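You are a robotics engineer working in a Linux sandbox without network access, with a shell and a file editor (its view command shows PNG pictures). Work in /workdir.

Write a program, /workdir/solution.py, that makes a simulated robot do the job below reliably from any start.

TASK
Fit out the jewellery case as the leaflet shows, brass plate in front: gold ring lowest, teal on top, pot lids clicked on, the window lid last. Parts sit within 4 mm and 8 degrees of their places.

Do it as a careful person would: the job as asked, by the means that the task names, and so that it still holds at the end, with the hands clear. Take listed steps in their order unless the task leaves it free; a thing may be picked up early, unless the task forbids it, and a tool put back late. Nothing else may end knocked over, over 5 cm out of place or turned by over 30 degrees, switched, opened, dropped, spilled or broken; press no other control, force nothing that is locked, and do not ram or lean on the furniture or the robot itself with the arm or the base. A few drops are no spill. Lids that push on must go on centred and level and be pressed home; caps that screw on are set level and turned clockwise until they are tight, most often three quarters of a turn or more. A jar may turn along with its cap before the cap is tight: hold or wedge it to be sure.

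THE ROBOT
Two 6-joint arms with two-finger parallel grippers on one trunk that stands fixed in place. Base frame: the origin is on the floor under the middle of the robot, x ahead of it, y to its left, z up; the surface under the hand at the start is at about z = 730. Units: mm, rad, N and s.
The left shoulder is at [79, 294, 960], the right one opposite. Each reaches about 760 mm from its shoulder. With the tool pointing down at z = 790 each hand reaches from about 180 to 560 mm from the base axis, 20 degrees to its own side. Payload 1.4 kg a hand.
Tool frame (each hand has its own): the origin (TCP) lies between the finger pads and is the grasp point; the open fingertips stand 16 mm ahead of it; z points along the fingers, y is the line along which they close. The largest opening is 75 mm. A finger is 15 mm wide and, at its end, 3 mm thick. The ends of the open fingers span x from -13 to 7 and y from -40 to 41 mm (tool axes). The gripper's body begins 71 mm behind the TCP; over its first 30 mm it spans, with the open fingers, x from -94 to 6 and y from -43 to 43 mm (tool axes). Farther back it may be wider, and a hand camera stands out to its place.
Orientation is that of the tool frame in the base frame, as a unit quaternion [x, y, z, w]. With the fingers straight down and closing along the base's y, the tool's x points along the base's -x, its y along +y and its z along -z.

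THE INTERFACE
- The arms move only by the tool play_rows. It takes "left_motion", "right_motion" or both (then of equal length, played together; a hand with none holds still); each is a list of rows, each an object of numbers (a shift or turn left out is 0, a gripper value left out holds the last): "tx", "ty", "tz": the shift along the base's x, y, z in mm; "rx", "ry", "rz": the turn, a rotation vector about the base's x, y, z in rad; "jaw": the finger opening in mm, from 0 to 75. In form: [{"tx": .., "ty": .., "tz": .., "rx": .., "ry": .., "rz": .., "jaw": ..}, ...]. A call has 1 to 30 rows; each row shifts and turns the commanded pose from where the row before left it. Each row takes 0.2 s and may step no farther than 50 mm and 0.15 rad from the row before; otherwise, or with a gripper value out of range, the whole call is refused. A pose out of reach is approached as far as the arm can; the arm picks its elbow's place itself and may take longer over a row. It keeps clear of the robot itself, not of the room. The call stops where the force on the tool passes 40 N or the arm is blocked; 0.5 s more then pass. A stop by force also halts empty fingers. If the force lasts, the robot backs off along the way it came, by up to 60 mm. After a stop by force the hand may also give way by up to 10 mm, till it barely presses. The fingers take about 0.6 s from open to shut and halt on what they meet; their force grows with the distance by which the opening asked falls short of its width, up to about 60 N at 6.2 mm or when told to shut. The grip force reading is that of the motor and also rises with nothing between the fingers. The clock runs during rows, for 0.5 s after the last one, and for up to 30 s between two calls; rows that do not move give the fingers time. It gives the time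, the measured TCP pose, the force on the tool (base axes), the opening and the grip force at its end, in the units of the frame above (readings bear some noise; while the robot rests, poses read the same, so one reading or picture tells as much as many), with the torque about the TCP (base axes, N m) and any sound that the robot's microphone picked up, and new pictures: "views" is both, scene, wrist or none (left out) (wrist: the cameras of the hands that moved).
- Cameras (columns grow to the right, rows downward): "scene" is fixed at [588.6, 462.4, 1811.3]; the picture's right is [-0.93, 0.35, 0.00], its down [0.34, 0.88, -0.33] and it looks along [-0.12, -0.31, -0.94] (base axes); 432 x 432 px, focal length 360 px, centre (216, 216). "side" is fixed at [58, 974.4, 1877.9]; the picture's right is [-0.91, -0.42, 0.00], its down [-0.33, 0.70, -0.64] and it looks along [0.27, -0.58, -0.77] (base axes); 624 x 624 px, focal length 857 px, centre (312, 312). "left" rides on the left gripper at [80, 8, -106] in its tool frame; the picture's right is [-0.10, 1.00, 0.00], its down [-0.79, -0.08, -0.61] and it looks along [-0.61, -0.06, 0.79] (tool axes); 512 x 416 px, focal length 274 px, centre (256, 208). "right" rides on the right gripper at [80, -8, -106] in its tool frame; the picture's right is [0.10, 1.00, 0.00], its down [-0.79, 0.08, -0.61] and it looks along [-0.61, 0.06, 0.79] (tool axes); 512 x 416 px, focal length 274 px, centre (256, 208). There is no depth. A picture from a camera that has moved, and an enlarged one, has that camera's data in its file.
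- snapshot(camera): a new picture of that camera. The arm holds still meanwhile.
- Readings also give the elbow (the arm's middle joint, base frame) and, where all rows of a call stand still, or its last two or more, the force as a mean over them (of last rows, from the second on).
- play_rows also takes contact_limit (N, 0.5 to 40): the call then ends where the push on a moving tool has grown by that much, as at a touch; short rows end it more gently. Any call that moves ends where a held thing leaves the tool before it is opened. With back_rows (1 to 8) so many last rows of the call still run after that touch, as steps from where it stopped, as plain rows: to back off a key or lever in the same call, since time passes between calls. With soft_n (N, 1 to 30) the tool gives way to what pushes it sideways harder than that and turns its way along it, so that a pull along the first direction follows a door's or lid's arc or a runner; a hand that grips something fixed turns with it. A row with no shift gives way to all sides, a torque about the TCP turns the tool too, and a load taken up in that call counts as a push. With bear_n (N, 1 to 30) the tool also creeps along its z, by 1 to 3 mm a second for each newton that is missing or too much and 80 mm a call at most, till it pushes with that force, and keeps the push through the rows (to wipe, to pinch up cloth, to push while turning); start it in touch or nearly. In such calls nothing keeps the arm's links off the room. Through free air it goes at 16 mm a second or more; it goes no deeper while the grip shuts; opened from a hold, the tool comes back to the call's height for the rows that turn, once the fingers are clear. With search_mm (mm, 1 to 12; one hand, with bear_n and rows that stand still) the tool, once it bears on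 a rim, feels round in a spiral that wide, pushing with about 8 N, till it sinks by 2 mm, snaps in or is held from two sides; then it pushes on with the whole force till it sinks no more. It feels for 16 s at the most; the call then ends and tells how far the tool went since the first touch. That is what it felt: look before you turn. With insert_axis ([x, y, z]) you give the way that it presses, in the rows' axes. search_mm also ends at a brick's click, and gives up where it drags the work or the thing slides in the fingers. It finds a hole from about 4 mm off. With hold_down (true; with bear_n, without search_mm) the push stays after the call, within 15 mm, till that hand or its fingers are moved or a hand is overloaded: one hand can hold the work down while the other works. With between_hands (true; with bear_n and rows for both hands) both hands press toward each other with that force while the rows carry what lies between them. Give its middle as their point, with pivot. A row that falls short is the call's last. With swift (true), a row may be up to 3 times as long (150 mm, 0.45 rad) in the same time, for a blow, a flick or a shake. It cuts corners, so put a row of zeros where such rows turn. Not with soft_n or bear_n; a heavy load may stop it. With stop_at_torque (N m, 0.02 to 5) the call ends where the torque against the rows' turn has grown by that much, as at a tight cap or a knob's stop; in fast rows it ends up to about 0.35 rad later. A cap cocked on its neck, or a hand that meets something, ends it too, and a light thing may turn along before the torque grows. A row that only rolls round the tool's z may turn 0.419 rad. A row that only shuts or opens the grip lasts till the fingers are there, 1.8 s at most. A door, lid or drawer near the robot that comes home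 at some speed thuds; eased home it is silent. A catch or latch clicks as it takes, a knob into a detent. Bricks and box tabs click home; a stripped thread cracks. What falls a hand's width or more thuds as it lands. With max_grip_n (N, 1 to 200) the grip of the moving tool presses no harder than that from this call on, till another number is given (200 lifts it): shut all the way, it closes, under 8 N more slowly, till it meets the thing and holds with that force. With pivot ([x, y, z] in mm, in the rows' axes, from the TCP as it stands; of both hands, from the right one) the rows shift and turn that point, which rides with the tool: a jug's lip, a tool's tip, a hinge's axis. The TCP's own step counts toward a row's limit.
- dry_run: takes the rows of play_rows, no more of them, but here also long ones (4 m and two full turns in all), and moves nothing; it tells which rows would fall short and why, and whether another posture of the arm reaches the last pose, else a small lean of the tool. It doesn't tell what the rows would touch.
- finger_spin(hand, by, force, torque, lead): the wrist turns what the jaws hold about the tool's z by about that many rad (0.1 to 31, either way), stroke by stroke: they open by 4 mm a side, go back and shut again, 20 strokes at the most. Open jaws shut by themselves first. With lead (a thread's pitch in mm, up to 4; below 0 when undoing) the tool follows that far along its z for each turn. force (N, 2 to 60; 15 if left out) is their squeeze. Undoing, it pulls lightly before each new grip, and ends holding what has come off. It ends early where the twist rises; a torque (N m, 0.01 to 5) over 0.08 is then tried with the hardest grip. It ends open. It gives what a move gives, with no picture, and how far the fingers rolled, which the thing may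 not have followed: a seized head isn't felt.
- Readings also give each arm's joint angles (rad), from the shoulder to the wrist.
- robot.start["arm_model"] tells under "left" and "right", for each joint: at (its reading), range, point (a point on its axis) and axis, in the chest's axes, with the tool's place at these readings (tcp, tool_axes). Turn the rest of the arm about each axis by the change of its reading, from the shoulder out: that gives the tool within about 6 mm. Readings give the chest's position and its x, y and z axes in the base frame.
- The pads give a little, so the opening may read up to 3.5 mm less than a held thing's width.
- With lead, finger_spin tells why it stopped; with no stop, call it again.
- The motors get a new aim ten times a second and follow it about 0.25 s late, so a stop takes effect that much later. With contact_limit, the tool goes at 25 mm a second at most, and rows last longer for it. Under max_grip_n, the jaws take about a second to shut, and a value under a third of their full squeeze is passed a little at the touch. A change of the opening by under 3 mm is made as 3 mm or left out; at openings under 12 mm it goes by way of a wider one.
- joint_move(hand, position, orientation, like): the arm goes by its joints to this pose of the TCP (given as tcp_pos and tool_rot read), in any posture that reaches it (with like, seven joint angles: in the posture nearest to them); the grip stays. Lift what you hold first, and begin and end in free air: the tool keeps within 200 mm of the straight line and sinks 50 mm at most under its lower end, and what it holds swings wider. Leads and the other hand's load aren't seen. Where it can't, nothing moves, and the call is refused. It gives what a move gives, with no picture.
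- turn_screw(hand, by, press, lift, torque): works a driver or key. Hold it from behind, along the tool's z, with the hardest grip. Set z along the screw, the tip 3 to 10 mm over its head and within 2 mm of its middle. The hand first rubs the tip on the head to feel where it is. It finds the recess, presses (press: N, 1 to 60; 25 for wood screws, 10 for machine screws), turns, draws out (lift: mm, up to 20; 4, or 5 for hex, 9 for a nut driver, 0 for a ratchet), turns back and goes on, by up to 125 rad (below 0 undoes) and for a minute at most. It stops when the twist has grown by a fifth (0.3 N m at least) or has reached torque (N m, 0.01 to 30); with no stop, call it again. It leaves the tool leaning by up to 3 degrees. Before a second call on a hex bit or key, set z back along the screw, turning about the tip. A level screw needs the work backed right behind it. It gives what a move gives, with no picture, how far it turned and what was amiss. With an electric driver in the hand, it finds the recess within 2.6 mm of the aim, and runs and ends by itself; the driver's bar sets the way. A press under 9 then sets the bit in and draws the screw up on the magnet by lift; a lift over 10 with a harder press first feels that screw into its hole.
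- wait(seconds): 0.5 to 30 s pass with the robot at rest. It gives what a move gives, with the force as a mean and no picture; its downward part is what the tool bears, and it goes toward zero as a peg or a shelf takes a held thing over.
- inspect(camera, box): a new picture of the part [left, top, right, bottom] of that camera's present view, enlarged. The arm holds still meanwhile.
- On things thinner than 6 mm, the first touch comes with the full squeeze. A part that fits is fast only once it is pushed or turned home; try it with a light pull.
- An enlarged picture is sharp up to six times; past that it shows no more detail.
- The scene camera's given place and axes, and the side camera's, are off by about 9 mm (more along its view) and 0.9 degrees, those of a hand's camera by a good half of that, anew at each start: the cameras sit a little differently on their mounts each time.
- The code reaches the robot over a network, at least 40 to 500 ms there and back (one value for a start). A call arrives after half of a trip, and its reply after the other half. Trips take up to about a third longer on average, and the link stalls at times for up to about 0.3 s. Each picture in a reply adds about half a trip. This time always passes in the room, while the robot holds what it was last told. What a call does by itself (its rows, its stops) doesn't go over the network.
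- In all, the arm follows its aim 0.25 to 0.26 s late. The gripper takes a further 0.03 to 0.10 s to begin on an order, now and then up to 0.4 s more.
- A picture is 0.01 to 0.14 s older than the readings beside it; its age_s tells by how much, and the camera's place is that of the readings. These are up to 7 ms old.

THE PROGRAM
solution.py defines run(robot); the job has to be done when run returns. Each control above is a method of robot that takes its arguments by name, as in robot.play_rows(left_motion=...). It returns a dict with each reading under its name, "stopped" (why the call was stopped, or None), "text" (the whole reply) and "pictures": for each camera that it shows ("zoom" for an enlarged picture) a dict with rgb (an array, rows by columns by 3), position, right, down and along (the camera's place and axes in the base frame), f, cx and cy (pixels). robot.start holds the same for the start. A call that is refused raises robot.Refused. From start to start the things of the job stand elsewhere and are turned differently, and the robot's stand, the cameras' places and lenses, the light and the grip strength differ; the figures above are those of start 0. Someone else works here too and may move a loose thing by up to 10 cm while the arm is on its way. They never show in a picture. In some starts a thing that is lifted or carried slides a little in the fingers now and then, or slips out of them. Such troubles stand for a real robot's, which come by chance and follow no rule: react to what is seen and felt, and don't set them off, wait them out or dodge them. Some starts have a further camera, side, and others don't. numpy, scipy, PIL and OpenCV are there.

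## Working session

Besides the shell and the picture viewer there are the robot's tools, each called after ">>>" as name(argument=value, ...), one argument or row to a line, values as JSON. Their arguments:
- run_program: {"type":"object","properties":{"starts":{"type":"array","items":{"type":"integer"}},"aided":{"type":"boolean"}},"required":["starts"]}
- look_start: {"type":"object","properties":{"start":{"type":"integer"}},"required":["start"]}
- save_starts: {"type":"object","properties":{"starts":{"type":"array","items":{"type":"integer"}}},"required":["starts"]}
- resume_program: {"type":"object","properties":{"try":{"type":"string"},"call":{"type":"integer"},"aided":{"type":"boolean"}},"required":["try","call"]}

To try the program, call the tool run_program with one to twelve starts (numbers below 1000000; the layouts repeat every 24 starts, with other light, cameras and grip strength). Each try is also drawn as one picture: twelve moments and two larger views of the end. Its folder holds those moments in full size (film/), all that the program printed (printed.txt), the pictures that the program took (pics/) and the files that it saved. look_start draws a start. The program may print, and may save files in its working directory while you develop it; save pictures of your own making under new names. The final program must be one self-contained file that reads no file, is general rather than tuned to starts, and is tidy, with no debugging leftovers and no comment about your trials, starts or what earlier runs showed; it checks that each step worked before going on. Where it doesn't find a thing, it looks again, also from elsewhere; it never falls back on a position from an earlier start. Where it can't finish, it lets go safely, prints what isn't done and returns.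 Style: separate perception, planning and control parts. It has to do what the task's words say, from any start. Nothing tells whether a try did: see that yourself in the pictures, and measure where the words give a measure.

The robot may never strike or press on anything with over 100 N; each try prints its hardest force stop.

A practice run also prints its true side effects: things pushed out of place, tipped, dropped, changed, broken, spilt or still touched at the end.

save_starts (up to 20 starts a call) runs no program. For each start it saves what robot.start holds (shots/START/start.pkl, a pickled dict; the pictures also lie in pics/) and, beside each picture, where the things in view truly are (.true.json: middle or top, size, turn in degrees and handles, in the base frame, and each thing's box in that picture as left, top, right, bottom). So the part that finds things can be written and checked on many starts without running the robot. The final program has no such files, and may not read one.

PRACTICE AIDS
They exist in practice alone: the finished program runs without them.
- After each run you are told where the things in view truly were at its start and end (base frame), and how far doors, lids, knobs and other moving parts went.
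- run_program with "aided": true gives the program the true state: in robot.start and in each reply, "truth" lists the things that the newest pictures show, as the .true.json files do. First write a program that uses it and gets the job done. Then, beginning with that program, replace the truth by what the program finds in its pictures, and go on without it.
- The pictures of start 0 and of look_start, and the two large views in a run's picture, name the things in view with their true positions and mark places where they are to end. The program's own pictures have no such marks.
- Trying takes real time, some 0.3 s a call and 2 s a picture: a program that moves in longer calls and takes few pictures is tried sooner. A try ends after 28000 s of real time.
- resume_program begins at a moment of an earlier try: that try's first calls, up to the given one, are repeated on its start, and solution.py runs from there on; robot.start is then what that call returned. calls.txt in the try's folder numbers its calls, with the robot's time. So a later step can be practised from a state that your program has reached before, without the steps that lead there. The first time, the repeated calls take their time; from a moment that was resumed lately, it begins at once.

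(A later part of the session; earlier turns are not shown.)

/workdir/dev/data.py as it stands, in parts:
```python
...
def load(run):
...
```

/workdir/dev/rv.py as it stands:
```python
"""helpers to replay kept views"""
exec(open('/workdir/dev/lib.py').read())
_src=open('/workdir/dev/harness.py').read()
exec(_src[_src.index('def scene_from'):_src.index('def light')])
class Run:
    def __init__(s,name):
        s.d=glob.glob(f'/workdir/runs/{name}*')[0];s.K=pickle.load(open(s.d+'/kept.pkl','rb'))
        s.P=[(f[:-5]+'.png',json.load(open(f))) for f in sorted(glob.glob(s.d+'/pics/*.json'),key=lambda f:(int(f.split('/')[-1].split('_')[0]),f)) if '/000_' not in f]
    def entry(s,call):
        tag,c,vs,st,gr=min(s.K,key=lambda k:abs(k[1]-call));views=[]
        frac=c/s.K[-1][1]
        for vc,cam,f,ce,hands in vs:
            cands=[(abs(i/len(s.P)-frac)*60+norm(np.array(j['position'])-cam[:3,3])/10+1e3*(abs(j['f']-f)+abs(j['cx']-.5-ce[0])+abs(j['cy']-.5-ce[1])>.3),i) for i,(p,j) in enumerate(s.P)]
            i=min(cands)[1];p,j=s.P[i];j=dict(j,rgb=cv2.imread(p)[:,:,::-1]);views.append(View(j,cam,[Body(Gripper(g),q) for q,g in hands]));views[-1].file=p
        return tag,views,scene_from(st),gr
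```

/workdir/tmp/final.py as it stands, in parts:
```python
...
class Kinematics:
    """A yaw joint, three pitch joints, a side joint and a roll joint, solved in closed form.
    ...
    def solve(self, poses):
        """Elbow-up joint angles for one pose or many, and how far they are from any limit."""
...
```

```bash
cd /workdir && cat dev/lib.py; cat > tmp/a.py <<'EOF'
exec(open('/workdir/dev/rv.py').read())
import re
for d in sorted(glob.glob('runs/034*'))+sorted(glob.glob('runs/032*'))[:-1]:
    H=pickle.load(open(d+'/hops.pkl','rb'));K=pickle.load(open(d+'/kept.pkl','rb'));st=pickle.load(open(d+'/ck0.pkl','rb'))
    kin={s:Kinematics(st['start'],s) for s in('left','right')}
    marks=[(int(m[1]),m[2]) for m in re.finditer(r'(\d+)\| === \d+ (.*?)  sim',open(d+'/out.txt').read())]
    for (c,n),(c2,_) in zip(marks,marks[1:]+[(1e9,'')]):
        for s in ('left','right'):
            h=[x for x in H if c<x[0]<=c2 and x[1]==s]
            if len(h)<6: continue
            k=min([k for k in K if k[0].startswith('watch')],key=lambda k:abs(k[1]-h[len(h)//2][0]))
            q,room=kin[s].solve(k[2][0][4][0][0])
            print('%4.1f'%(1e3*np.sqrt(np.mean([x[4][2]**2 for x in h]))),d[5:],n,s[0],len(h),'bend %.2f'%(q[2]-kin[s].straight),np.array2string(q,precision=2,floatmode='fixed'))
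EOF
python3 tmp/a.py | sort -n | awk 'NR%3==0 || $1>4'
```

```text
import glob,pickle,sys,time,json
for _f in sorted(glob.glob('/workdir/src/*.py')): exec(compile(open(_f).read(),_f,'exec'))
def log(*a): print(*a)
np.set_printoptions(precision=1,suppress=True,linewidth=200)
def draw(view,items,k=2,box=None):
    im=cv2.resize(np.ascontiguousarray(view.rgb[:,:,::-1]),None,fx=k,fy=k,interpolation=cv2.INTER_CUBIC)
    for o in items:
        for p in (o.pixels if hasattr(o,'pixels') else o): cv2.circle(im,tuple(int(round(((c+.5)*k-.5)*16)) for c in p),14,(0,255,255),-1,cv2.LINE_AA,4)
    if box is not None:
        b=(np.array(box)*k).astype(int).clip(0);im=im[b[1]:b[3],b[0]:b[2]]
    return im
def mont(ims,cols,f='/workdir/tmp/m.png',w=None):
    if w: ims=[cv2.resize(i,(w,max(1,i.shape[0]*w//i.shape[1])),interpolation=cv2.INTER_AREA if w<i.shape[1] else cv2.INTER_CUBIC) for i in ims]
    H=max(i.shape[0] for i in ims);W=max(i.shape[1] for i in ims)
    ims=[np.pad(i,((0,H-i.shape[0]+2),(0,W-i.shape[1]+2),(0,0))) for i in ims]
    while len(ims)%cols: ims.append(ims[0]*0)
    cv2.imwrite(f,np.vstack([np.hstack(ims[i:i+cols]) for i in range(0,len(ims),cols)]))
def label(im,t):
    im=np.ascontiguousarray(im);cv2.putText(im,t,(3,14),0,.5,(0,0,0),3);cv2.putText(im,t,(3,14),0,.5,(255,255,255),1);return im
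def bundle(make,x0,xsig,groups,iters=4,reach=3,log=print):
    """groups: list of dict(views=[(view,arg,others)],pose,expected,prior); make(x,arg)->Shape"""
    x=np.array(x0,float);n=len(x);xsig=np.array(xsig,float)
    for it in range(iters):
        rc=reach[it] if np.ndim(reach) else reach
        H=np.diag(xsig**-2);b=H@(np.array(x0)-x);parts=[];res=[]
        for g in groups:
            A=[];T=[];W=[]
            for v,arg,others in g['views']:
                o=v.outline(make(x,arg),g['pose'],others)
                if len(o.points)<5: continue
                off,w=v.edges_near(o.pixels,o.normals,rc);sg=rc/2-.55
                ag=w*np.exp(-.5*(off/sg)**2);sh=ag/(ag.sum(1,keepdims=True)+.15);ww=sh.sum(1);t=(sh*off).sum(1)/(ww+1e-9)
                Jp=v.sensitivity(o.points,o.normals,g['pose'][:3,3]);Jx=np.zeros((len(t),n))
                for k in range(n):
                    xx=x.copy();xx[k]+=1e-3;o2=v.outline(make(xx,arg),g['pose'],others)
                    d=o2.pixels[None]-o.pixels[:,None];j=norm(d,axis=2).argmin(1);d=d[np.arange(len(j)),j]
                    Jx[:,k]=np.where(norm(d,axis=1)<.05,(d*o.normals).sum(1)/1e-3,0)
                A.append(np.c_[Jx,Jp]);T.append(t);W.append(ww);res.append((t,ww))
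            if not A: parts.append(None);continue
            A=np.vstack(A);T=np.concatenate(T);W=np.concatenate(W)/1.4**2
            N=A.T@(A*W[:,None]);r=A.T@(W*T);N[n:,n:]+=g['prior'];r[n:]+=g['prior']@difference(g['expected'],g['pose'])
            Ci=np.linalg.inv(N[n:,n:]);H+=N[:n,:n]-N[:n,n:]@Ci@N[n:,:n];b+=r[:n]-N[:n,n:]@Ci@r[n:];parts.append((Ci,N[n:,:n],r[n:]))
        dx=np.linalg.solve(H,b);x+=dx
        for g,p in zip(groups,parts):
            if p: g['pose']=nudged(g['pose'],p[0]@(p[2]-p[1]@dx))
        t=np.concatenate([r[0] for r in res]);w=np.concatenate([r[1] for r in res])
        log(it,'rms',round(np.sqrt((w*t*t).sum()/w.sum()),3),'w',round(w.mean(),2),x)
    log('sd',np.sqrt(np.diag(np.linalg.inv(H))))
    return x
 0.5 034_start109 green pot l 8 bend 1.00 [-0.51  0.95  1.24  0.43 -0.14 -0.24]
 0.7 032_start55 long divider l 8 bend 1.25 [-0.44  0.70  1.49  0.94  0.01  1.18]
 0.8 032_start48 green pot lid l 12 bend 1.22 [-0.41  0.77  1.46  0.55  0.16  0.59]
 0.8 034_start112 red pot r 8 bend 0.83 [ 0.82  1.02  1.07  0.78 -0.02 -0.00]
 0.9 034_start116 long divider l 8 bend 0.73 [-0.13  1.06  0.97  1.10  0.15 -1.69]
 1.0 034_start97 window lid l 6 bend 1.00 [-0.52  0.85  1.24  0.53 -0.13 -0.24]
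 1.2 032_start48 ring post l 8 bend 0.74 [-0.21  1.08  0.98  0.79  0.01  0.02]
 1.4 034_start116 green pot lid l 19 bend 1.01 [-0.44  0.90  1.25  0.82 -0.24 -1.20]
 1.5 034_start115 short divider l 12 bend 0.94 [-0.27  0.88  1.18  0.68 -0.11 -0.26]
 1.7 032_start51 long divider l 41 bend 0.71 [-0.49  1.03  0.95  1.09  0.11  1.03]
 1.7 034_start107 red pot l 130 bend 1.90 [-0.24  0.45  2.14  0.19 -0.16 -0.43]
 2.2 034_start113 short divider l 17 bend 0.88 [-0.50  0.94  1.12  0.59 -0.26 -0.42]
 2.5 034_start115 window lid l 12 bend 0.87 [-0.34  0.92  1.11  0.59 -0.16 -0.31]
 2.9 034_start112 short divider l 6 bend 0.80 [-0.38  0.94  1.04  1.13 -0.00 -0.41]
 3.1 032_start48 red pot l 16 bend 0.86 [-0.25  1.00  1.10  0.97 -0.01 -0.24]
 3.2 032_start48 long divider l 20 bend 0.68 [-0.27  1.05  0.92  1.15  0.12  1.25]
 4.2 034_start115 white pot l 21 bend 0.87 [-0.11  1.02  1.11  0.98 -0.00 -1.80]
 4.3 034_start109 long divider l 17 bend 0.56 [-0.10  1.19  0.80  1.05  0.39 -1.72]
 4.6 034_start107 ring post l 6 bend 0.81 [-0.15  1.05  1.05  1.04  0.02 -0.15]
 4.8 034_start112 long divider l 7 bend 0.94 [-0.59  0.87  1.18  1.09  0.02  0.97]
 4.9 034_start115 red pot l 50 bend 0.71 [-0.34  1.11  0.95  0.80 -0.04 -0.08]
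 5.2 032_start48 green pot l 41 bend 1.05 [-0.35  0.93  1.29  0.81  0.41  1.36]
 5.8 032_start58 long divider l 25 bend 0.55 [-0.34  1.07  0.79  1.19  0.28  1.24]
 6.5 034_start112 white pot lid r 7 bend 0.88 [0.98 0.99 1.12 0.54 0.33 0.60]
 6.8 034_start109 red pot l 69 bend 0.75 [-0.35  1.07  0.99  0.81 -0.01 -0.10]
 7.5 034_start112 white pot r 8 bend 0.64 [0.99 1.14 0.88 0.76 0.38 0.80]
 7.7 034_start98 long divider l 24 bend 0.57 [-0.07  1.13  0.81  1.20  0.13 -1.61]
 8.1 034_start115 ring post l 8 bend 0.61 [-0.29  1.16  0.85  0.59 -0.02 -0.04]
 9.0 032_start51 ring post l 10 bend 0.69 [-0.43  1.10  0.93  0.83  0.01  0.07]
 9.6 034_start118 long divider l 177 bend 0.50 [-0.08  1.22  0.74  1.12  0.42 -1.69]
10.3 032_start53 long divider l 18 bend 0.51 [-0.14  1.21  0.75  1.01  0.37 -1.69]
15.4 034_start113 long divider l 27 bend 0.42 [-0.16  1.26  0.66  1.12  0.39 -1.71]
16.7 034_start115 long divider l 61 bend 0.20 [-0.10  1.33  0.44  1.23  0.36 -1.68]
```

```bash
cd /workdir && grep -e plan -e examine -e TROUBLE -e GATE -e '===' -e TEXT -e 'gap .* of' runs/034_start113/out.txt | sed -n 1,200p | awk '/=== 3/{p=1} p' | cut -c1-170; echo; grep -e plan -e examine -e TROUBLE -e GATE -e '===' -e TEXT -e 'gap .* of' runs/034_start98/out.txt | awk '/=== 4/{p=1} p' | cut -c1-170
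```

```text
274| === 3 ring roll  sim 588 real 1103 cpu 117
274|  plan ring roll L w21 o41 s39/40 h0 t13 c3.7
275|  plan ring roll L w21 o41 s37/41 h0 t18 c4.1
283|   gap 19.8 of 21 27.0
302|   GATE ring roll 50 try 0 to 37.2: 38.2 38.2 [ -4.7  -3.8  38.2 -14.1 -16.4  -7.2]
316|   GATE ring roll 34 try 0 to 3.2: 4.8 4.8 [-2.2 -3.7  4.8  1.5 13.4 14.3]
325|   GATE ring roll 0 try 0 to -1.0: 0.8 0.8 [  3.9   1.4   0.8 -17.1 -32.7 -26.6]
331|  examine ring roll left 52 169 [ 1.8 -3.2  2.3  4.1 -1.3 -0.4]
333|  examine ring roll left 52 236 [ 1.1 -3.1  4.2  3.4 -1.5 -0.3]
333| TROUBLE no arm can take the ring roll to its place
337|  examine ring roll left 70 70 [ 1.1 -4.2  2.7  4.0 -0.0 -1.6]
339|  examine ring roll left 57 227 [ 1.2 -2.6  4.1  4.6 -1.0 -0.6]
339| TROUBLE no arm can take the ring roll to its place
343|  examine ring roll left 55 156 [ 1.0 -2.9  3.7  4.1 -0.8 -0.5]
345|  examine ring roll left 55 224 [ 1.0 -2.7  4.2  4.4 -0.9 -0.6]
345| TROUBLE no arm can take the ring roll to its place
349|  examine ring roll left 71 66 [ 1.3 -0.6  6.6  4.5 -0.4 -1.2]
351|  examine ring roll left 53 225 [ 1.1 -2.6  4.1  4.6 -1.0 -0.4]
351| TROUBLE no arm can take the ring roll to its place
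355|  examine ring roll left 53 158 [-2.9 -2.3  9.6  4.1  3.3 -1.2]
357|  examine ring roll left 51 226 [ 0.9 -2.3  4.2  5.1 -0.9 -0.7]
357| TROUBLE no arm can take the ring roll to its place
361|  examine ring roll left 68 71 [ 1.3 -3.4  2.8  5.4  0.4 -1.9]
363|  examine ring roll left 54 224 [ 1.1 -3.0  4.1  3.9 -1.2 -0.5]
363| TROUBLE no arm can take the ring roll to its place
367|  examine ring roll left 54 155 [-0.2 -2.9  5.5  3.6  0.6 -0.6]
369|  examine ring roll left 56 219 [ 1.2 -2.7  4.1  4.3 -1.1 -0.6]
369| TROUBLE no arm can take the ring roll to its place
373|  examine ring roll left 71 67 [ 2.0 -1.1  6.0  4.6 -1.5 -0.3]
375|  examine ring roll left 55 222 [ 0.9 -2.7  4.1  4.3 -1.0 -0.5]
375| TROUBLE no arm can take the ring roll to its place
379|  examine ring roll left 53 154 [-0.7 -2.9  6.4  3.5  1.2 -0.7]
381|  examine ring roll left 55 222 [ 1.2 -2.5  4.1  4.9 -1.0 -0.5]
381| TROUBLE no arm can take the ring roll to its place
385|  examine ring roll left 69 66 [-0.9  0.7  8.3  4.2 -0.7 -0.9]
387|  examine ring roll left 57 229 [ 1.0 -2.2  4.2  5.6 -0.8 -0.6]
387|  plan ring roll L w21 o25 s31/33 h0 t13 c8.7
402|   gap 20.9 of 21 27.3
419|   GATE ring roll 50 try 0 to 37.2: 38.1 38.1 [ -0.3  -4.5  38.1  -3.6 -21.2  11.3]
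432|   GATE ring roll 34 try 0 to 3.2: 1.7 1.7 [ -0.9  -2.7   1.7 -14.9 -14.3  -1.1]
440|   GATE ring roll 0 try 0 to -1.0: 1.7 1.7 [  0.9  -2.4   1.7   3.7 -16.8  -3.9]
446|  examine ring roll left 51 137 [ 1.7  1.1  5.3 -2.4 -2.1  0.2]
449|  examine ring roll left 41 286 [ 0.4 -5.2  3.6  4.1 -0.9 -0.5]
449|  plan ring roll L w21 o25 s31/32 h0 t13 c7.1
464|   gap 20.2 of 21 26.9
468|  replan ring roll L w21 o41 s32/35 mis10 h0 t13 c1.9
483|   GATE ring roll 50 try 0 to 37.2: 37.4 37.4 [-6.0 -1.6 37.4 10.7  8.2  4.0]
498|   GATE ring roll 34 try 0 to 3.2: 1.3 1.3 [ 0.9 -3.9  1.3 15.8 33.0 -2.2]
508|   GATE ring roll 0 try 0 to -1.0: 2.1 2.1 [  0.7  -2.6   2.1 -25.1 -30.0   7.0]

271| === 4 ring roll  sim 514 real 1001 cpu 93
271|  plan ring roll L w21 o41 s29/26 h0 t13 c2.0
284|   gap 19.8 of 21 32.0
304|   GATE ring roll 50 try 0 to 37.2: 38.2 38.2 [ -1.9  -2.9  38.2  -9.0 -15.9  -8.3]
317|   GATE ring roll 34 try 0 to 3.2: 1.9 1.9 [ -2.2  -3.5   1.9 -19.6   1.6   1.1]
325|   GATE ring roll 0 try 0 to -1.0: 1.1 1.1 [ -1.2   0.7   1.1  -0.5 -25.4  -0.9]
331|  examine ring roll left 80 138 [ 0.6  0.8  0.6  1.4  0.8 -0.1]
331| === 5 ring roll  sim 593 real 1128 cpu 101
331|  plan ring roll L w21 o41 s22/26 h0 t13 c1.9
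332|  plan ring roll L w21 o41 s23/26 h0 t13 c1.9
342|   gap 19.8 of 21 26.7
360|   GATE ring roll 50 try 0 to 37.2: 37.3 37.3 [-2.9  3.1 37.3 16.6 19.3 -2.9]
374|   GATE ring roll 34 try 0 to 3.2: 4.9 4.9 [  2.9   4.6   4.9 -18.9 -17.2  19.1]
387|   GATE ring roll 0 try 0 to -1.0: 1.2 1.2 [ -1.8  -0.5   1.2  23.7  52.2 -17.8]
393|  examine ring roll left 78 112 [-0.8 -0.0  0.5  0.7 -2.3  0.4]
393| === 6 ring roll  sim 677 real 1287 cpu 110
393|  plan ring roll L w21 o41 s32/30 mis14 h16 t0 c12.9
394|  plan ring roll L w21 o41 s31/30 mis8 h16 t0 c14.1
395|  plan ring roll L w21 o41 s38/38 mis13 h16 t0 c14.1
403|   gap 20.7 of 21 26.8
422|   GATE ring roll 34 try 0 to 21.2: 19.4 19.4 [-4.4 -0.6 19.4 -2.9 15.2  7.8]
432|   GATE ring roll 18 try 0 to 3.2: 4.2 4.2 [ 1.5  0.3  4.2  5.3 11.4 -1.6]
439|   GATE ring roll 0 try 0 to -1.0: -2.1 -2.1 [ 1.2 -0.1 -2.1  1.1 18.3 -2.4]
445|  examine ring roll left 58 112 [-0.6  0.8  3.4  0.3 -2.9  2.5]
448|  examine ring roll left 60 207 [-0.6  0.9  1.1  1.8  0.3  1.7]
449|  examine ring roll left 60 84 [ 1.7  3.3  0.5 -0.9 -1.5 -1.4]
452|  examine ring roll left 60 175 [ 1.0  7.6  1.9 10.2 -0.1 -0.5]
453|  examine ring roll left 69 85 [ 0.4  7.9  2.1 10.9  1.7 -1.2]
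456|  examine ring roll left 59 229 [ 1.2  8.6  2.1 12.2 -0.6 -0.4]
456| TROUBLE no arm can take the ring roll to its place
460|  examine ring roll left 54 140 [  0.8   8.0   1.2  10.0   1.2   0.2]
463|  examine ring roll left 56 229 [ 1.0  8.3  2.2 11.7 -0.1 -0.5]
463| TROUBLE no arm can take the ring roll to its place
467|  examine ring roll left 71 81 [ 1.9  8.5  0.3 13.3 -0.1 -0.6]
470|  examine ring roll left 59 228 [ 1.2  9.0  2.2 13.0 -0.6 -0.5]
470| TROUBLE no arm can take the ring roll to its place
474|  examine ring roll left 56 145 [ 0.5  7.6  3.0 11.2  0.6 -0.1]
477|  examine ring roll left 57 225 [ 1.2  8.1  2.2 11.5 -0.4 -0.4]
477| TROUBLE no arm can take the ring roll to its place
481|  examine ring roll left 67 72 [-0.5  7.6  3.5  8.7  2.6 -2.1]
484|  examine ring roll left 60 213 [ 0.9  7.3  2.1  9.6 -0.2 -0.5]
484| TROUBLE no arm can take the ring roll to its place
488|  examine ring roll left 47 129 [-4.5  4.3  9.8 13.4  4.9  3.9]
491|  examine ring roll left 51 191 [ 2.0  6.6  0.9  9.2 -1.9  0.6]
491| TROUBLE no arm can take the ring roll to its place
495|  examine ring roll left 69 67 [-0.9  8.7  5.7  8.9  0.1 -0.7]
498|  examine ring roll left 51 180 [ 3.1  5.7 -0.7  8.5 -4.7  2.0]
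498| TROUBLE no arm can take the ring roll to its place
502|  examine ring roll left 59 119 [ 0.6  4.9  6.6 13.3 -5.6  0.6]
505|  examine ring roll left 50 182 [ 3.4  5.0 -1.3  8.1 -4.0  1.7]
505| TROUBLE no arm can take the ring roll to its place
509|  examine ring roll left 69 70 [ 2.7  4.7 -0.9  6.8 -1.7  0.4]
512|  examine ring roll left 57 209 [ 0.9  6.9  2.0  8.6 -0.6 -0.5]
512| TROUBLE no arm can take the ring roll to its place
516|  examine ring roll left 55 137 [ 1.0  5.8  1.3  5.9  0.1 -0.1]
519|  examine ring roll left 58 209 [ 0.9  5.7  1.8  6.1 -0.1 -0.4]
519| TROUBLE no arm can take the ring roll to its place
523|  examine ring roll left 67 75 [ 2.1  4.5 -0.5  5.8 -0.5 -0.2]
526|  examine ring roll left 58 209 [ 0.7  7.4  2.2  9.5 -0.0 -0.5]
526| TROUBLE no arm can take the ring roll to its place
530|  examine ring roll left 54 135 [-1.6  5.8  5.5  9.4  2.7  0.7]
533|  examine ring roll left 54 211 [ 1.5  7.7  1.8 10.9 -1.3  0.3]
533| TROUBLE no arm can take the ring roll to its place
```

```bash
cd /workdir && python3 dev/ks.py 034_start98 452:1 456:1 460:1 && cp tmp/m.png tmp/m1.png && python3 dev/ks.py 034_start113 331:1 333:1 337:1 && python3 -c "
import cv2,numpy as np
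cv2.imwrite('tmp/m.png',np.vstack([cv2.imread('tmp/m1.png'),cv2.imread('tmp/m.png')]))"; cat src/40_survey.py; sed -n 60,184p src/30_view.py
```

```text
def find_fingers(view, hand):
    """The fit of the open fingers in the hand's own picture."""
    shape, tool = Gripper(hand.gap).edges(), hand.pose
    bare = View(hand.picture, view.camera)
    offsets = grid(span(9, 1), span(9, 1), span(12, 3)) @ view.camera[:3, :3].T
    scores = bare.match(bare.outline(shape, tool), offsets, 1.5)
    prior = belief([5, 5, 5, 0.008, 0.008, 0.008])
    return refine([bare], shape, shift(offsets[scores.argmax()]) @ tool, prior, expected=tool)


def find_case(view, guess, reach, swing, shape=CASE):
    """The fit of the case near a guess, in a picture whose camera may be some degrees off."""
    tile = min(reach, 60)
    poses = [shift([x, y, 0]) @ guess @ turn(Z * yaw)
             for x, y in grid(*[span(reach, 2 * tile)] * 2) for yaw in span(swing, 0.05)]
    found = sweep([view], shape, poses, grid(span(tile, 3), span(tile, 3), [0]), 3, keep=6)
    prior = belief([40, 40, 25, 0.1, 0.1, 0.1])
    fits = [refine([view], shape, pose, prior, reaches=(12, 9, 6, 4, 3, 2.5)) for _, pose in found]
    return max(fits, key=lambda fit: fit.support * fit.count / (fit.count + 60))



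# Glare can wash a colour out, so it counts for little where a part is expected anyway.
GLARE = 0.3


def appraise(view, part, fit, others, doubt):
    """How surely a fitted pose is that of the part, from 0 to 1: by its edges, less a doubt if the colour is wrong."""
    core = apply(fit.pose, part.shape.core)
    seen = view.sees(core, others, border=1)
    if seen.sum() < 5:
        return 0.0
    colour = view.likeness(part.colour, core[seen]).mean()
    return fit.support * fit.count / (fit.count + 8) * (1 - doubt * max(0.0, 1 - colour / 0.7))


def locate(view, part, guess, reach, others, swing=0.0, doubt=1.0):
    """The best fit of a part that rests within so many mm and rad of a guess, and its score."""
    scale, size = view.scale(guess[:3, 3]), part.kind.radius
    step = max(1.5 / scale, reach / 14)
    centre = apply(guess, part.shape.core.mean(0))
    poses = [turn(Z * yaw, centre) @ guess for yaw in span(swing * (not part.kind.round or tilt_of(guess) > 0.15), 2.5 * step / size)]
    prior = belief([10, 10, 4, part.kind.wobble, part.kind.wobble, 0.15])
    fits = settle([view], part.shape, poses, grid(span(reach, step), span(reach, step), span(4, 4)), step, prior, others)
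    return max(((appraise(view, part, fit, others, doubt), fit) for fit in fits), key=lambda item: item[0])


def surroundings(pose):
    """The area of the table, as a pose and half sizes, into which a thing may have been moved."""
    return standing(*pose[:2, 3], MAT, np.arctan2(pose[1, 0], pose[0, 0])), (120, 120)


def view_worth(views, points, others):
    """How well each view shows each group of points."""
    return np.array([view.sees(points.reshape(-1, 3), others).reshape(points.shape[:2]).mean(1) ** 3 * view.scale(points.mean(1))
                     for view in views])


def hunches(views, part, area, swing, others):
    """Poses, best first, at which edges and colour suggest a part in an area (pose, half sizes) of the table."""
    kind, (middle, halves) = part.kind, area
    tile, step = np.clip(kind.radius, 40, 100), np.clip(kind.radius / 15, 2, 4)
    spots = apply(middle, grid(span(halves[0] + tile / 2, tile), span(halves[1] + tile / 2, tile), [0]))
    worth = view_worth(views, spots[:, None] + grid(span(tile / 2, tile / 2), span(tile / 2, tile / 2), [15]), others)
    yaws = span(swing, min(2.5 * step / kind.radius, 0.6))
    attitudes = np.array([standing(0, 0, 0, yaw_of(middle) + yaw) @ rest for rest in kind.rests for yaw in yaws
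                          if tilt_of(rest) > 0.1 or abs(yaw) <= np.pi / len(kind.twins)])
    cores = apply(attitudes, part.shape.core[:24])
    coarse, fine = (grid(span(tile / 2, each), span(tile / 2, each), [0]) for each in (min(10, kind.radius / 3), step))
    found = []
    for spot, worths in zip(spots, worth.T):
        for view in [views[k] for k in np.argsort(-worths)[:2] if worths[k] > 0.2]:
            if view.likeness(part.colour, spot + coarse + cores[0, :4, None]).max() < 0.5:
                continue
            colours = view.likeness(part.colour, spot + cores[:, None] + coarse[:, None]).mean(2).max(1)
            for k in np.flatnonzero(colours > max(0.4, 0.8 * colours.max())):
                outline = view.outline(part.shape, shift(spot) @ attitudes[k], spacing=5.0)
                scores = (view.match(outline, fine, max(1, round(step * view.scale(spot)))) / (len(outline.points) + 12)
                          * np.minimum(view.likeness(part.colour, spot + cores[k] + fine[:, None]).mean(1) / 0.7, 1))
                found.append((scores.max(), shift(spot + fine[scores.argmax()]) @ attitudes[k]))
    return [pose for score, pose in sorted(found, key=lambda item: -item[0]) if score > 0.1]


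def overlap(part, pose, bodies):
    """The share of a part at a pose that would be inside other bodies."""
    core = apply(pose, part.shape.core)
    return max([np.mean(body.distance(core, 2) < 0.5) for body in bodies], default=0)


def candidates(views, part, area, swing, others, count):
    """Scores and poses of the likeliest finds of a part, each tested in the views that show it best."""
    tried, found = [], []
    for pose in hunches(views, part, area, swing, others):
        rivals = [other for other in tried if norm(apply(other, part.shape.core.mean(0)) - apply(pose, part.shape.core.mean(0))) < 20]
        if len(tried) >= count or len(rivals) >= len(part.kind.rests) or any(abs(tilt_of(other) - tilt_of(pose)) < 0.5 for other in rivals):
            continue
        tried.append(pose)
        worths = view_worth(views, apply(pose, part.shape.core[None, :30]), others)[:, 0]
        best = [k for k in np.argsort(-worths)[:3] if worths[k] > max(0.2, 0.4 * worths.max())]
        results = [locate(views[k], part, pose, 10, others, 3 / part.kind.radius) for k in best]
        if results:
            scores = np.array([score for score, _ in results])
            found.append(((scores.max() + scores.mean()) / 2, results[(scores * worths[best] ** 0.3).argmax()][1].pose))
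    return found


def find_parts(views, scene, parts, area, swing=np.pi):
    """Give those of the parts a pose that the views show in an area of the table; returns the others."""
    for part in parts:
        part.pose = None
    others, finds = [Body(CASE, scene.case)], []
    for _, alike in itertools.groupby(parts, lambda part: (part.kind, part.colour)):
        alike = list(alike)
        finds += [(score, pose, alike) for score, pose in candidates(views, alike[0], area, swing, others, 2 + 2 * len(alike) * len(alike[0].kind.rests))]
    for score, pose, alike in sorted(finds, key=lambda item: -item[0]):
        if alike: log('  find', alike[0].name, round(score * 100), pose[:3, 3], round(tilt_of(pose) / DEG)) #dev
        if alike and score > 0.42 and overlap(alike[0], pose, scene.bodies()) < 0.2 and not scene.within_case(pose):
            alike.pop(0).pose = pose
    return [part for part in parts if part.pose is None]


def fit_case(views, scene, others=(), but=None, reach=12):
    """The fit of the case with its contents, within so many mm of where it was last seen."""
    shape, prior = scene.filled_case(but), belief([8, 8, 6, 0.015, 0.015, 0.03])
    poses = [scene.case @ turn(Z * yaw) for yaw in span(reach / 400, 0.03)]
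    fits = settle(views[:1], shape, poses, grid(span(reach, 1.5), span(reach, 1.5), span(min(reach, 6), 3)), 1.5, prior, others, keep=2)
    best = max(fits, key=lambda fit: fit.support)
    return refine(views, shape, best.pose, prior, others, reaches=(3.5, 2.5)) if len(views) > 1 else best


def fit_seated(views, part, others):
    """The fit of a part in the case, at its last pose or else aside of it or higher up, and its score."""
    lean = 0.03 if part.kind.round else 0.1
    prior, results = belief([6, 6, 3, lean, lean, 0.1]), []
    for reach, heights, step in ((4, [0, 3], 1.0), (14, np.arange(0, 37, 3), 1.5)):
        poses = [part.pose @ turn(Z * yaw) for yaw in span(0.02 * reach * (not part.kind.round), 2.5 * step / part.kind.radius)]
        fits = settle(views, part.shape, poses, grid(span(reach, step), span(reach, step), heights), step, prior, others)
        results += [(max(appraise(view, part, fit, others, GLARE) for view in views), fit) for fit in fits]
        if max(score for score, _ in results) > 0.5:
            break
    return max(results, key=lambda item: item[0])


def brings_pot(views, lid, scene):
    """Whether the pot of a lifted lid hangs on it rather than stands in the case."""
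    pot, prior = lid.onto[0], belief([1.5, 1.5, 3, 0.05, 0.05, 0.1])
    stands, hangs = (refine(views, pot.shape, pose, prior, scene.bodies(but=pot), reaches=(6, 4, 3)).support
                     for pose in (pot.pose, lid.pose @ inverse(LIDDED)))
    return hangs > stands + 0.1


def fit_load(views, part, tool, guess, others, slide):
    """The fit of a held part that may have slid by some mm between the pads, and its score."""
    poses = [turn(tool[:3, 1] * angle, tool[:3, 3]) @ guess for angle in span(slide / 35, 2.0 / part.kind.radius)]
    prior = belief([2.5, 0.5, 2.5, 0.015, 0.06, 0.02], tool)
    fits = [refine(views, part.shape, guess, prior, others, reaches=(6, 4, 3, 2.5))]
    fits += settle(views, part.shape, poses, grid(span(slide, 1), [0], span(slide, 1)) @ tool[:3, :3].T, 1, prior, others, keep=2)
    best = int(np.argmax([fit.support + 0.02 * (fit is fits[0]) for fit in fits]))
    return max(appraise(view, part, fits[best], others, GLARE) for view in views), fits[best]
            middle, spread, *ranges = COLOURS[colour]
            match = np.exp(-(wrap(hue - middle, 360) / spread) ** 4)
            for level, (low, high) in zip(levels, ranges):
                match *= np.clip(np.minimum(level - low, high - level) / 0.12 + 0.5, 0, 1)
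            self._colour_maps[colour] = np.pad(_percent(match[1:-1, 1:-1]), 1)
        column, row = np.moveaxis(self.project(points).round().clip(0, self.size - 1).astype(int), -1, 0)
        return self._colour_maps[colour][row, column] / 100

    def outline(self, shape, pose, others=(), spacing=4.0):
        """Evenly spread points on the edges that a shape would show at a pose."""
        spine, along, radius = apply(pose, shape.ridges[:, :3]), shape.ridges[:, 3:6] @ pose[:3, :3].T, shape.ridges[:, 6:]
        index = np.r_[np.arange(len(spine)), np.flatnonzero(radius)]
        sign = np.where(np.arange(len(index)) < len(spine), 1, -1)[:, None]
        spine, along, radius = spine[index], along[index], radius[index]
        sight = self.camera[:3, 3] - spine
        across = np.cross(sight, along)
        sine = np.minimum(radius / (norm(across, axis=1, keepdims=True) + 1e-9), 1)
        points = spine + radius * (sign * unit(across) * np.sqrt(1 - sine ** 2) + np.cross(along, unit(across)) * sine)
        pixels = self.project(points)
        heading = unit(self.project(points + 0.1 * along) - pixels)
        cells = pixels // spacing @ [4, 4000] + np.arctan2(heading[:, 1], heading[:, 0]) % np.pi // 0.8
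        keep = np.flatnonzero(norm(across, axis=1) > 0.2 * norm(sight, axis=1))
        keep = keep[self.sees(points[keep], [Body(shape, pose), *others])]
        keep = keep[np.unique(cells[keep], return_index=True)[1]]
        return Outline(points[keep], pixels[keep], heading[keep, ::-1] * [-1, 1], index[keep])

    def edges_near(self, pixels, normals, reach):
        """The four clearest edges on a line through each pixel: their offsets and weights."""
        steps = np.arange(-reach - 3, reach + 3.01, 0.5)
        profile = 0
        for aside in (-1.5, 0, 1.5):
            at = (pixels + aside * normals[:, ::-1] * [-1, 1])[:, None] + steps[:, None] * normals[:, None]
            profile += cv2.remap(self.channels, at.astype(np.float32), None, cv2.INTER_CUBIC,
                                 borderMode=cv2.BORDER_REPLICATE) / 3
        slope = 2 * norm(gaussian_filter1d(profile, 1.2, axis=1, order=1), axis=2)
        contrast = slope / (gaussian_filter1d(profile[..., 0], 3, axis=1) + 25)
        peaks = np.zeros(slope.shape, bool)
        peaks[:, 5:-5] = (slope[:, 5:-5] >= slope[:, 4:-6]) & (slope[:, 5:-5] > slope[:, 6:-4])
        contrast *= peaks & (contrast > 0.015)
        row, best = np.arange(len(slope))[:, None], np.argsort(-contrast, axis=1)[:, :4].clip(1, len(steps) - 2)
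        before, top, after = (slope[row, best + k] for k in (-1, 0, 1))
        fraction = ((before - after) / np.minimum(before - 2 * top + after, -1e-6)).clip(-1, 1)
        return steps[best] + fraction / 4, _edge_weight(contrast[row, best])

    def sensitivity(self, points, normals, pivot):
        """How far outline points move along their normals when the body is nudged about a pivot."""
        local = apply(inverse(self.camera), points)
        depth = local[:, 2:]
        pull = np.c_[normals, -np.sum(normals * local[:, :2], axis=1, keepdims=True) / depth] * self.focal / depth
        pull = pull @ self.camera[:3, :3].T
        return np.c_[pull, np.cross(points - pivot, pull)]

    def edge_maps(self, blur):
        """For eight directions, how clearly an edge faces that way at each pixel, in percent."""
        if blur not in self._edge_maps:
            smooth = cv2.GaussianBlur(self.channels, (0, 0), blur)
            dx, dy = cv2.Sobel(smooth, -1, 1, 0) / 8, cv2.Sobel(smooth, -1, 0, 1) / 8
            xx, xy, yy = (np.einsum('ijk,ijk->ij', a, b) for a, b in ((dx, dx), (dx, dy), (dy, dy)))
            angles = np.arange(8, dtype=np.float32)[:, None, None] * np.pi / 4
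            slopes = np.sqrt(np.abs((xx + yy) / 2 + (xx - yy) / 2 * np.cos(angles) + xy * np.sin(angles)))
            clear = np.tanh((slopes - np.roll(slopes, 4, axis=0)) * blur / (smooth[..., 0] + 25) / 0.07)
            clear[:, [0, -1]] = clear[:, :, [0, -1]] = 0
            self._edge_maps[blur] = _percent(np.maximum(clear, -0.3))
        return self._edge_maps[blur]

    def match(self, outline, offsets, blur):
        """How well the outline lies on edges when it is shifted by each of the offsets."""
        points = apply(inverse(self.camera), outline.points).astype(np.float32)
        moves = (offsets @ self.camera[:3, :3]).astype(np.float32)
        scale = np.float32(self.focal) / np.maximum(points[:, 2] + moves[:, 2:], 1)
        column, row = (np.clip((points[:, k] + moves[:, k, None]) * scale + np.float32(self.centre[k] + 0.5),
                               0, int(self.size[k] - 1)).astype(np.int32) for k in (0, 1))
        direction = (np.arctan2(outline.normals[:, 1], outline.normals[:, 0]) * 8 / np.pi).round().astype(int) % 8
        return self.edge_maps(blur)[direction, row, column].sum(1) / 100


def belief(sigmas, pose=np.eye(4)):
    """The information matrix of a pose that is known to within sigmas along and about the axes of a frame."""
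    axes = np.kron(np.eye(2), pose[:3, :3])
    return axes @ np.diag(np.array(sigmas, float) ** -2) @ axes.T


def refine(views, shape, pose, prior, others=(), expected=None, reaches=(7, 4, 3, 2.5)):
    """Pull a shape's outline onto the edges in some pictures, held toward the expected pose by a prior.

    The reaches tell how many pixels away an edge is sought in each round.
    """
    expected = pose if expected is None else expected
    for reach in reaches:
        outlines = [(view, view.outline(shape, pose, others)) for view in views]
        pieces = [(*view.edges_near(outline.pixels, outline.normals, reach), view.sensitivity(outline.points, outline.normals, pose[:3, 3]))
                  for view, outline in outlines if len(outline.points) >= 8]
        if not pieces:
            return Fit(pose, 0.0, 0, np.zeros((6, 6)))
        offsets, weights, rows = map(np.vstack, zip(*pieces))
        sigma, step, back = reach / 2 - 0.55, np.zeros(6), difference(expected, pose)
        for _ in range(8):
            agreement = weights * np.exp(-0.5 * ((offsets - (rows @ step)[:, None]) / sigma) ** 2)
            share = agreement / (agreement.sum(1, keepdims=True) + 0.15)
            information = rows.T @ (rows * share.sum(1, keepdims=True)) / (2 * sigma) ** 2
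            step = np.linalg.solve(information + prior, rows.T @ (share * offsets).sum(1) / (2 * sigma) ** 2 + prior @ back)
        pose = nudged(pose, step)
    return Fit(pose, agreement.max(1).mean(), len(rows), information)


def sweep(views, shape, poses, offsets, step, others=(), keep=3):
    """The best few distinct combinations of the given poses and of offsets that are a step apart, with their scores."""
    found = []
    for pose in poses:
        outlines = [view.outline(shape, pose, others, spacing=5.0) for view in views]
        scores = sum(view.match(outline, offsets, max(1.5, round(0.9 * step * view.scale(pose[:3, 3])))) for view, outline in zip(views, outlines))
        scores /= sum(len(outline.points) for outline in outlines) + 12
        for _ in range(keep):
            best = scores.argmax()
            found.append((scores[best], shift(offsets[best]) @ pose))
            scores[norm(offsets - offsets[best], axis=1) < 3 * step] = -1
    return sorted(found, key=lambda item: -item[0])[:keep]


def settle(views, shape, poses, offsets, step, prior, others=(), keep=3):
    """Fits of a shape, refined from the likeliest of the given poses and offsets."""
    found = sweep(views, shape, poses, offsets, step, others, keep)
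    pixels = step * max(view.scale(poses[0][:3, 3]) for view in views)
    reaches = [reach for reach in (16, 10, 6) if reach < 4 * pixels] + [4, 3, 2.5]
    return [refine(views, shape, pose, prior, others, reaches=reaches) for score, pose in found if score >= found[0][0] - 0.15 * abs(found[0][0])]
```

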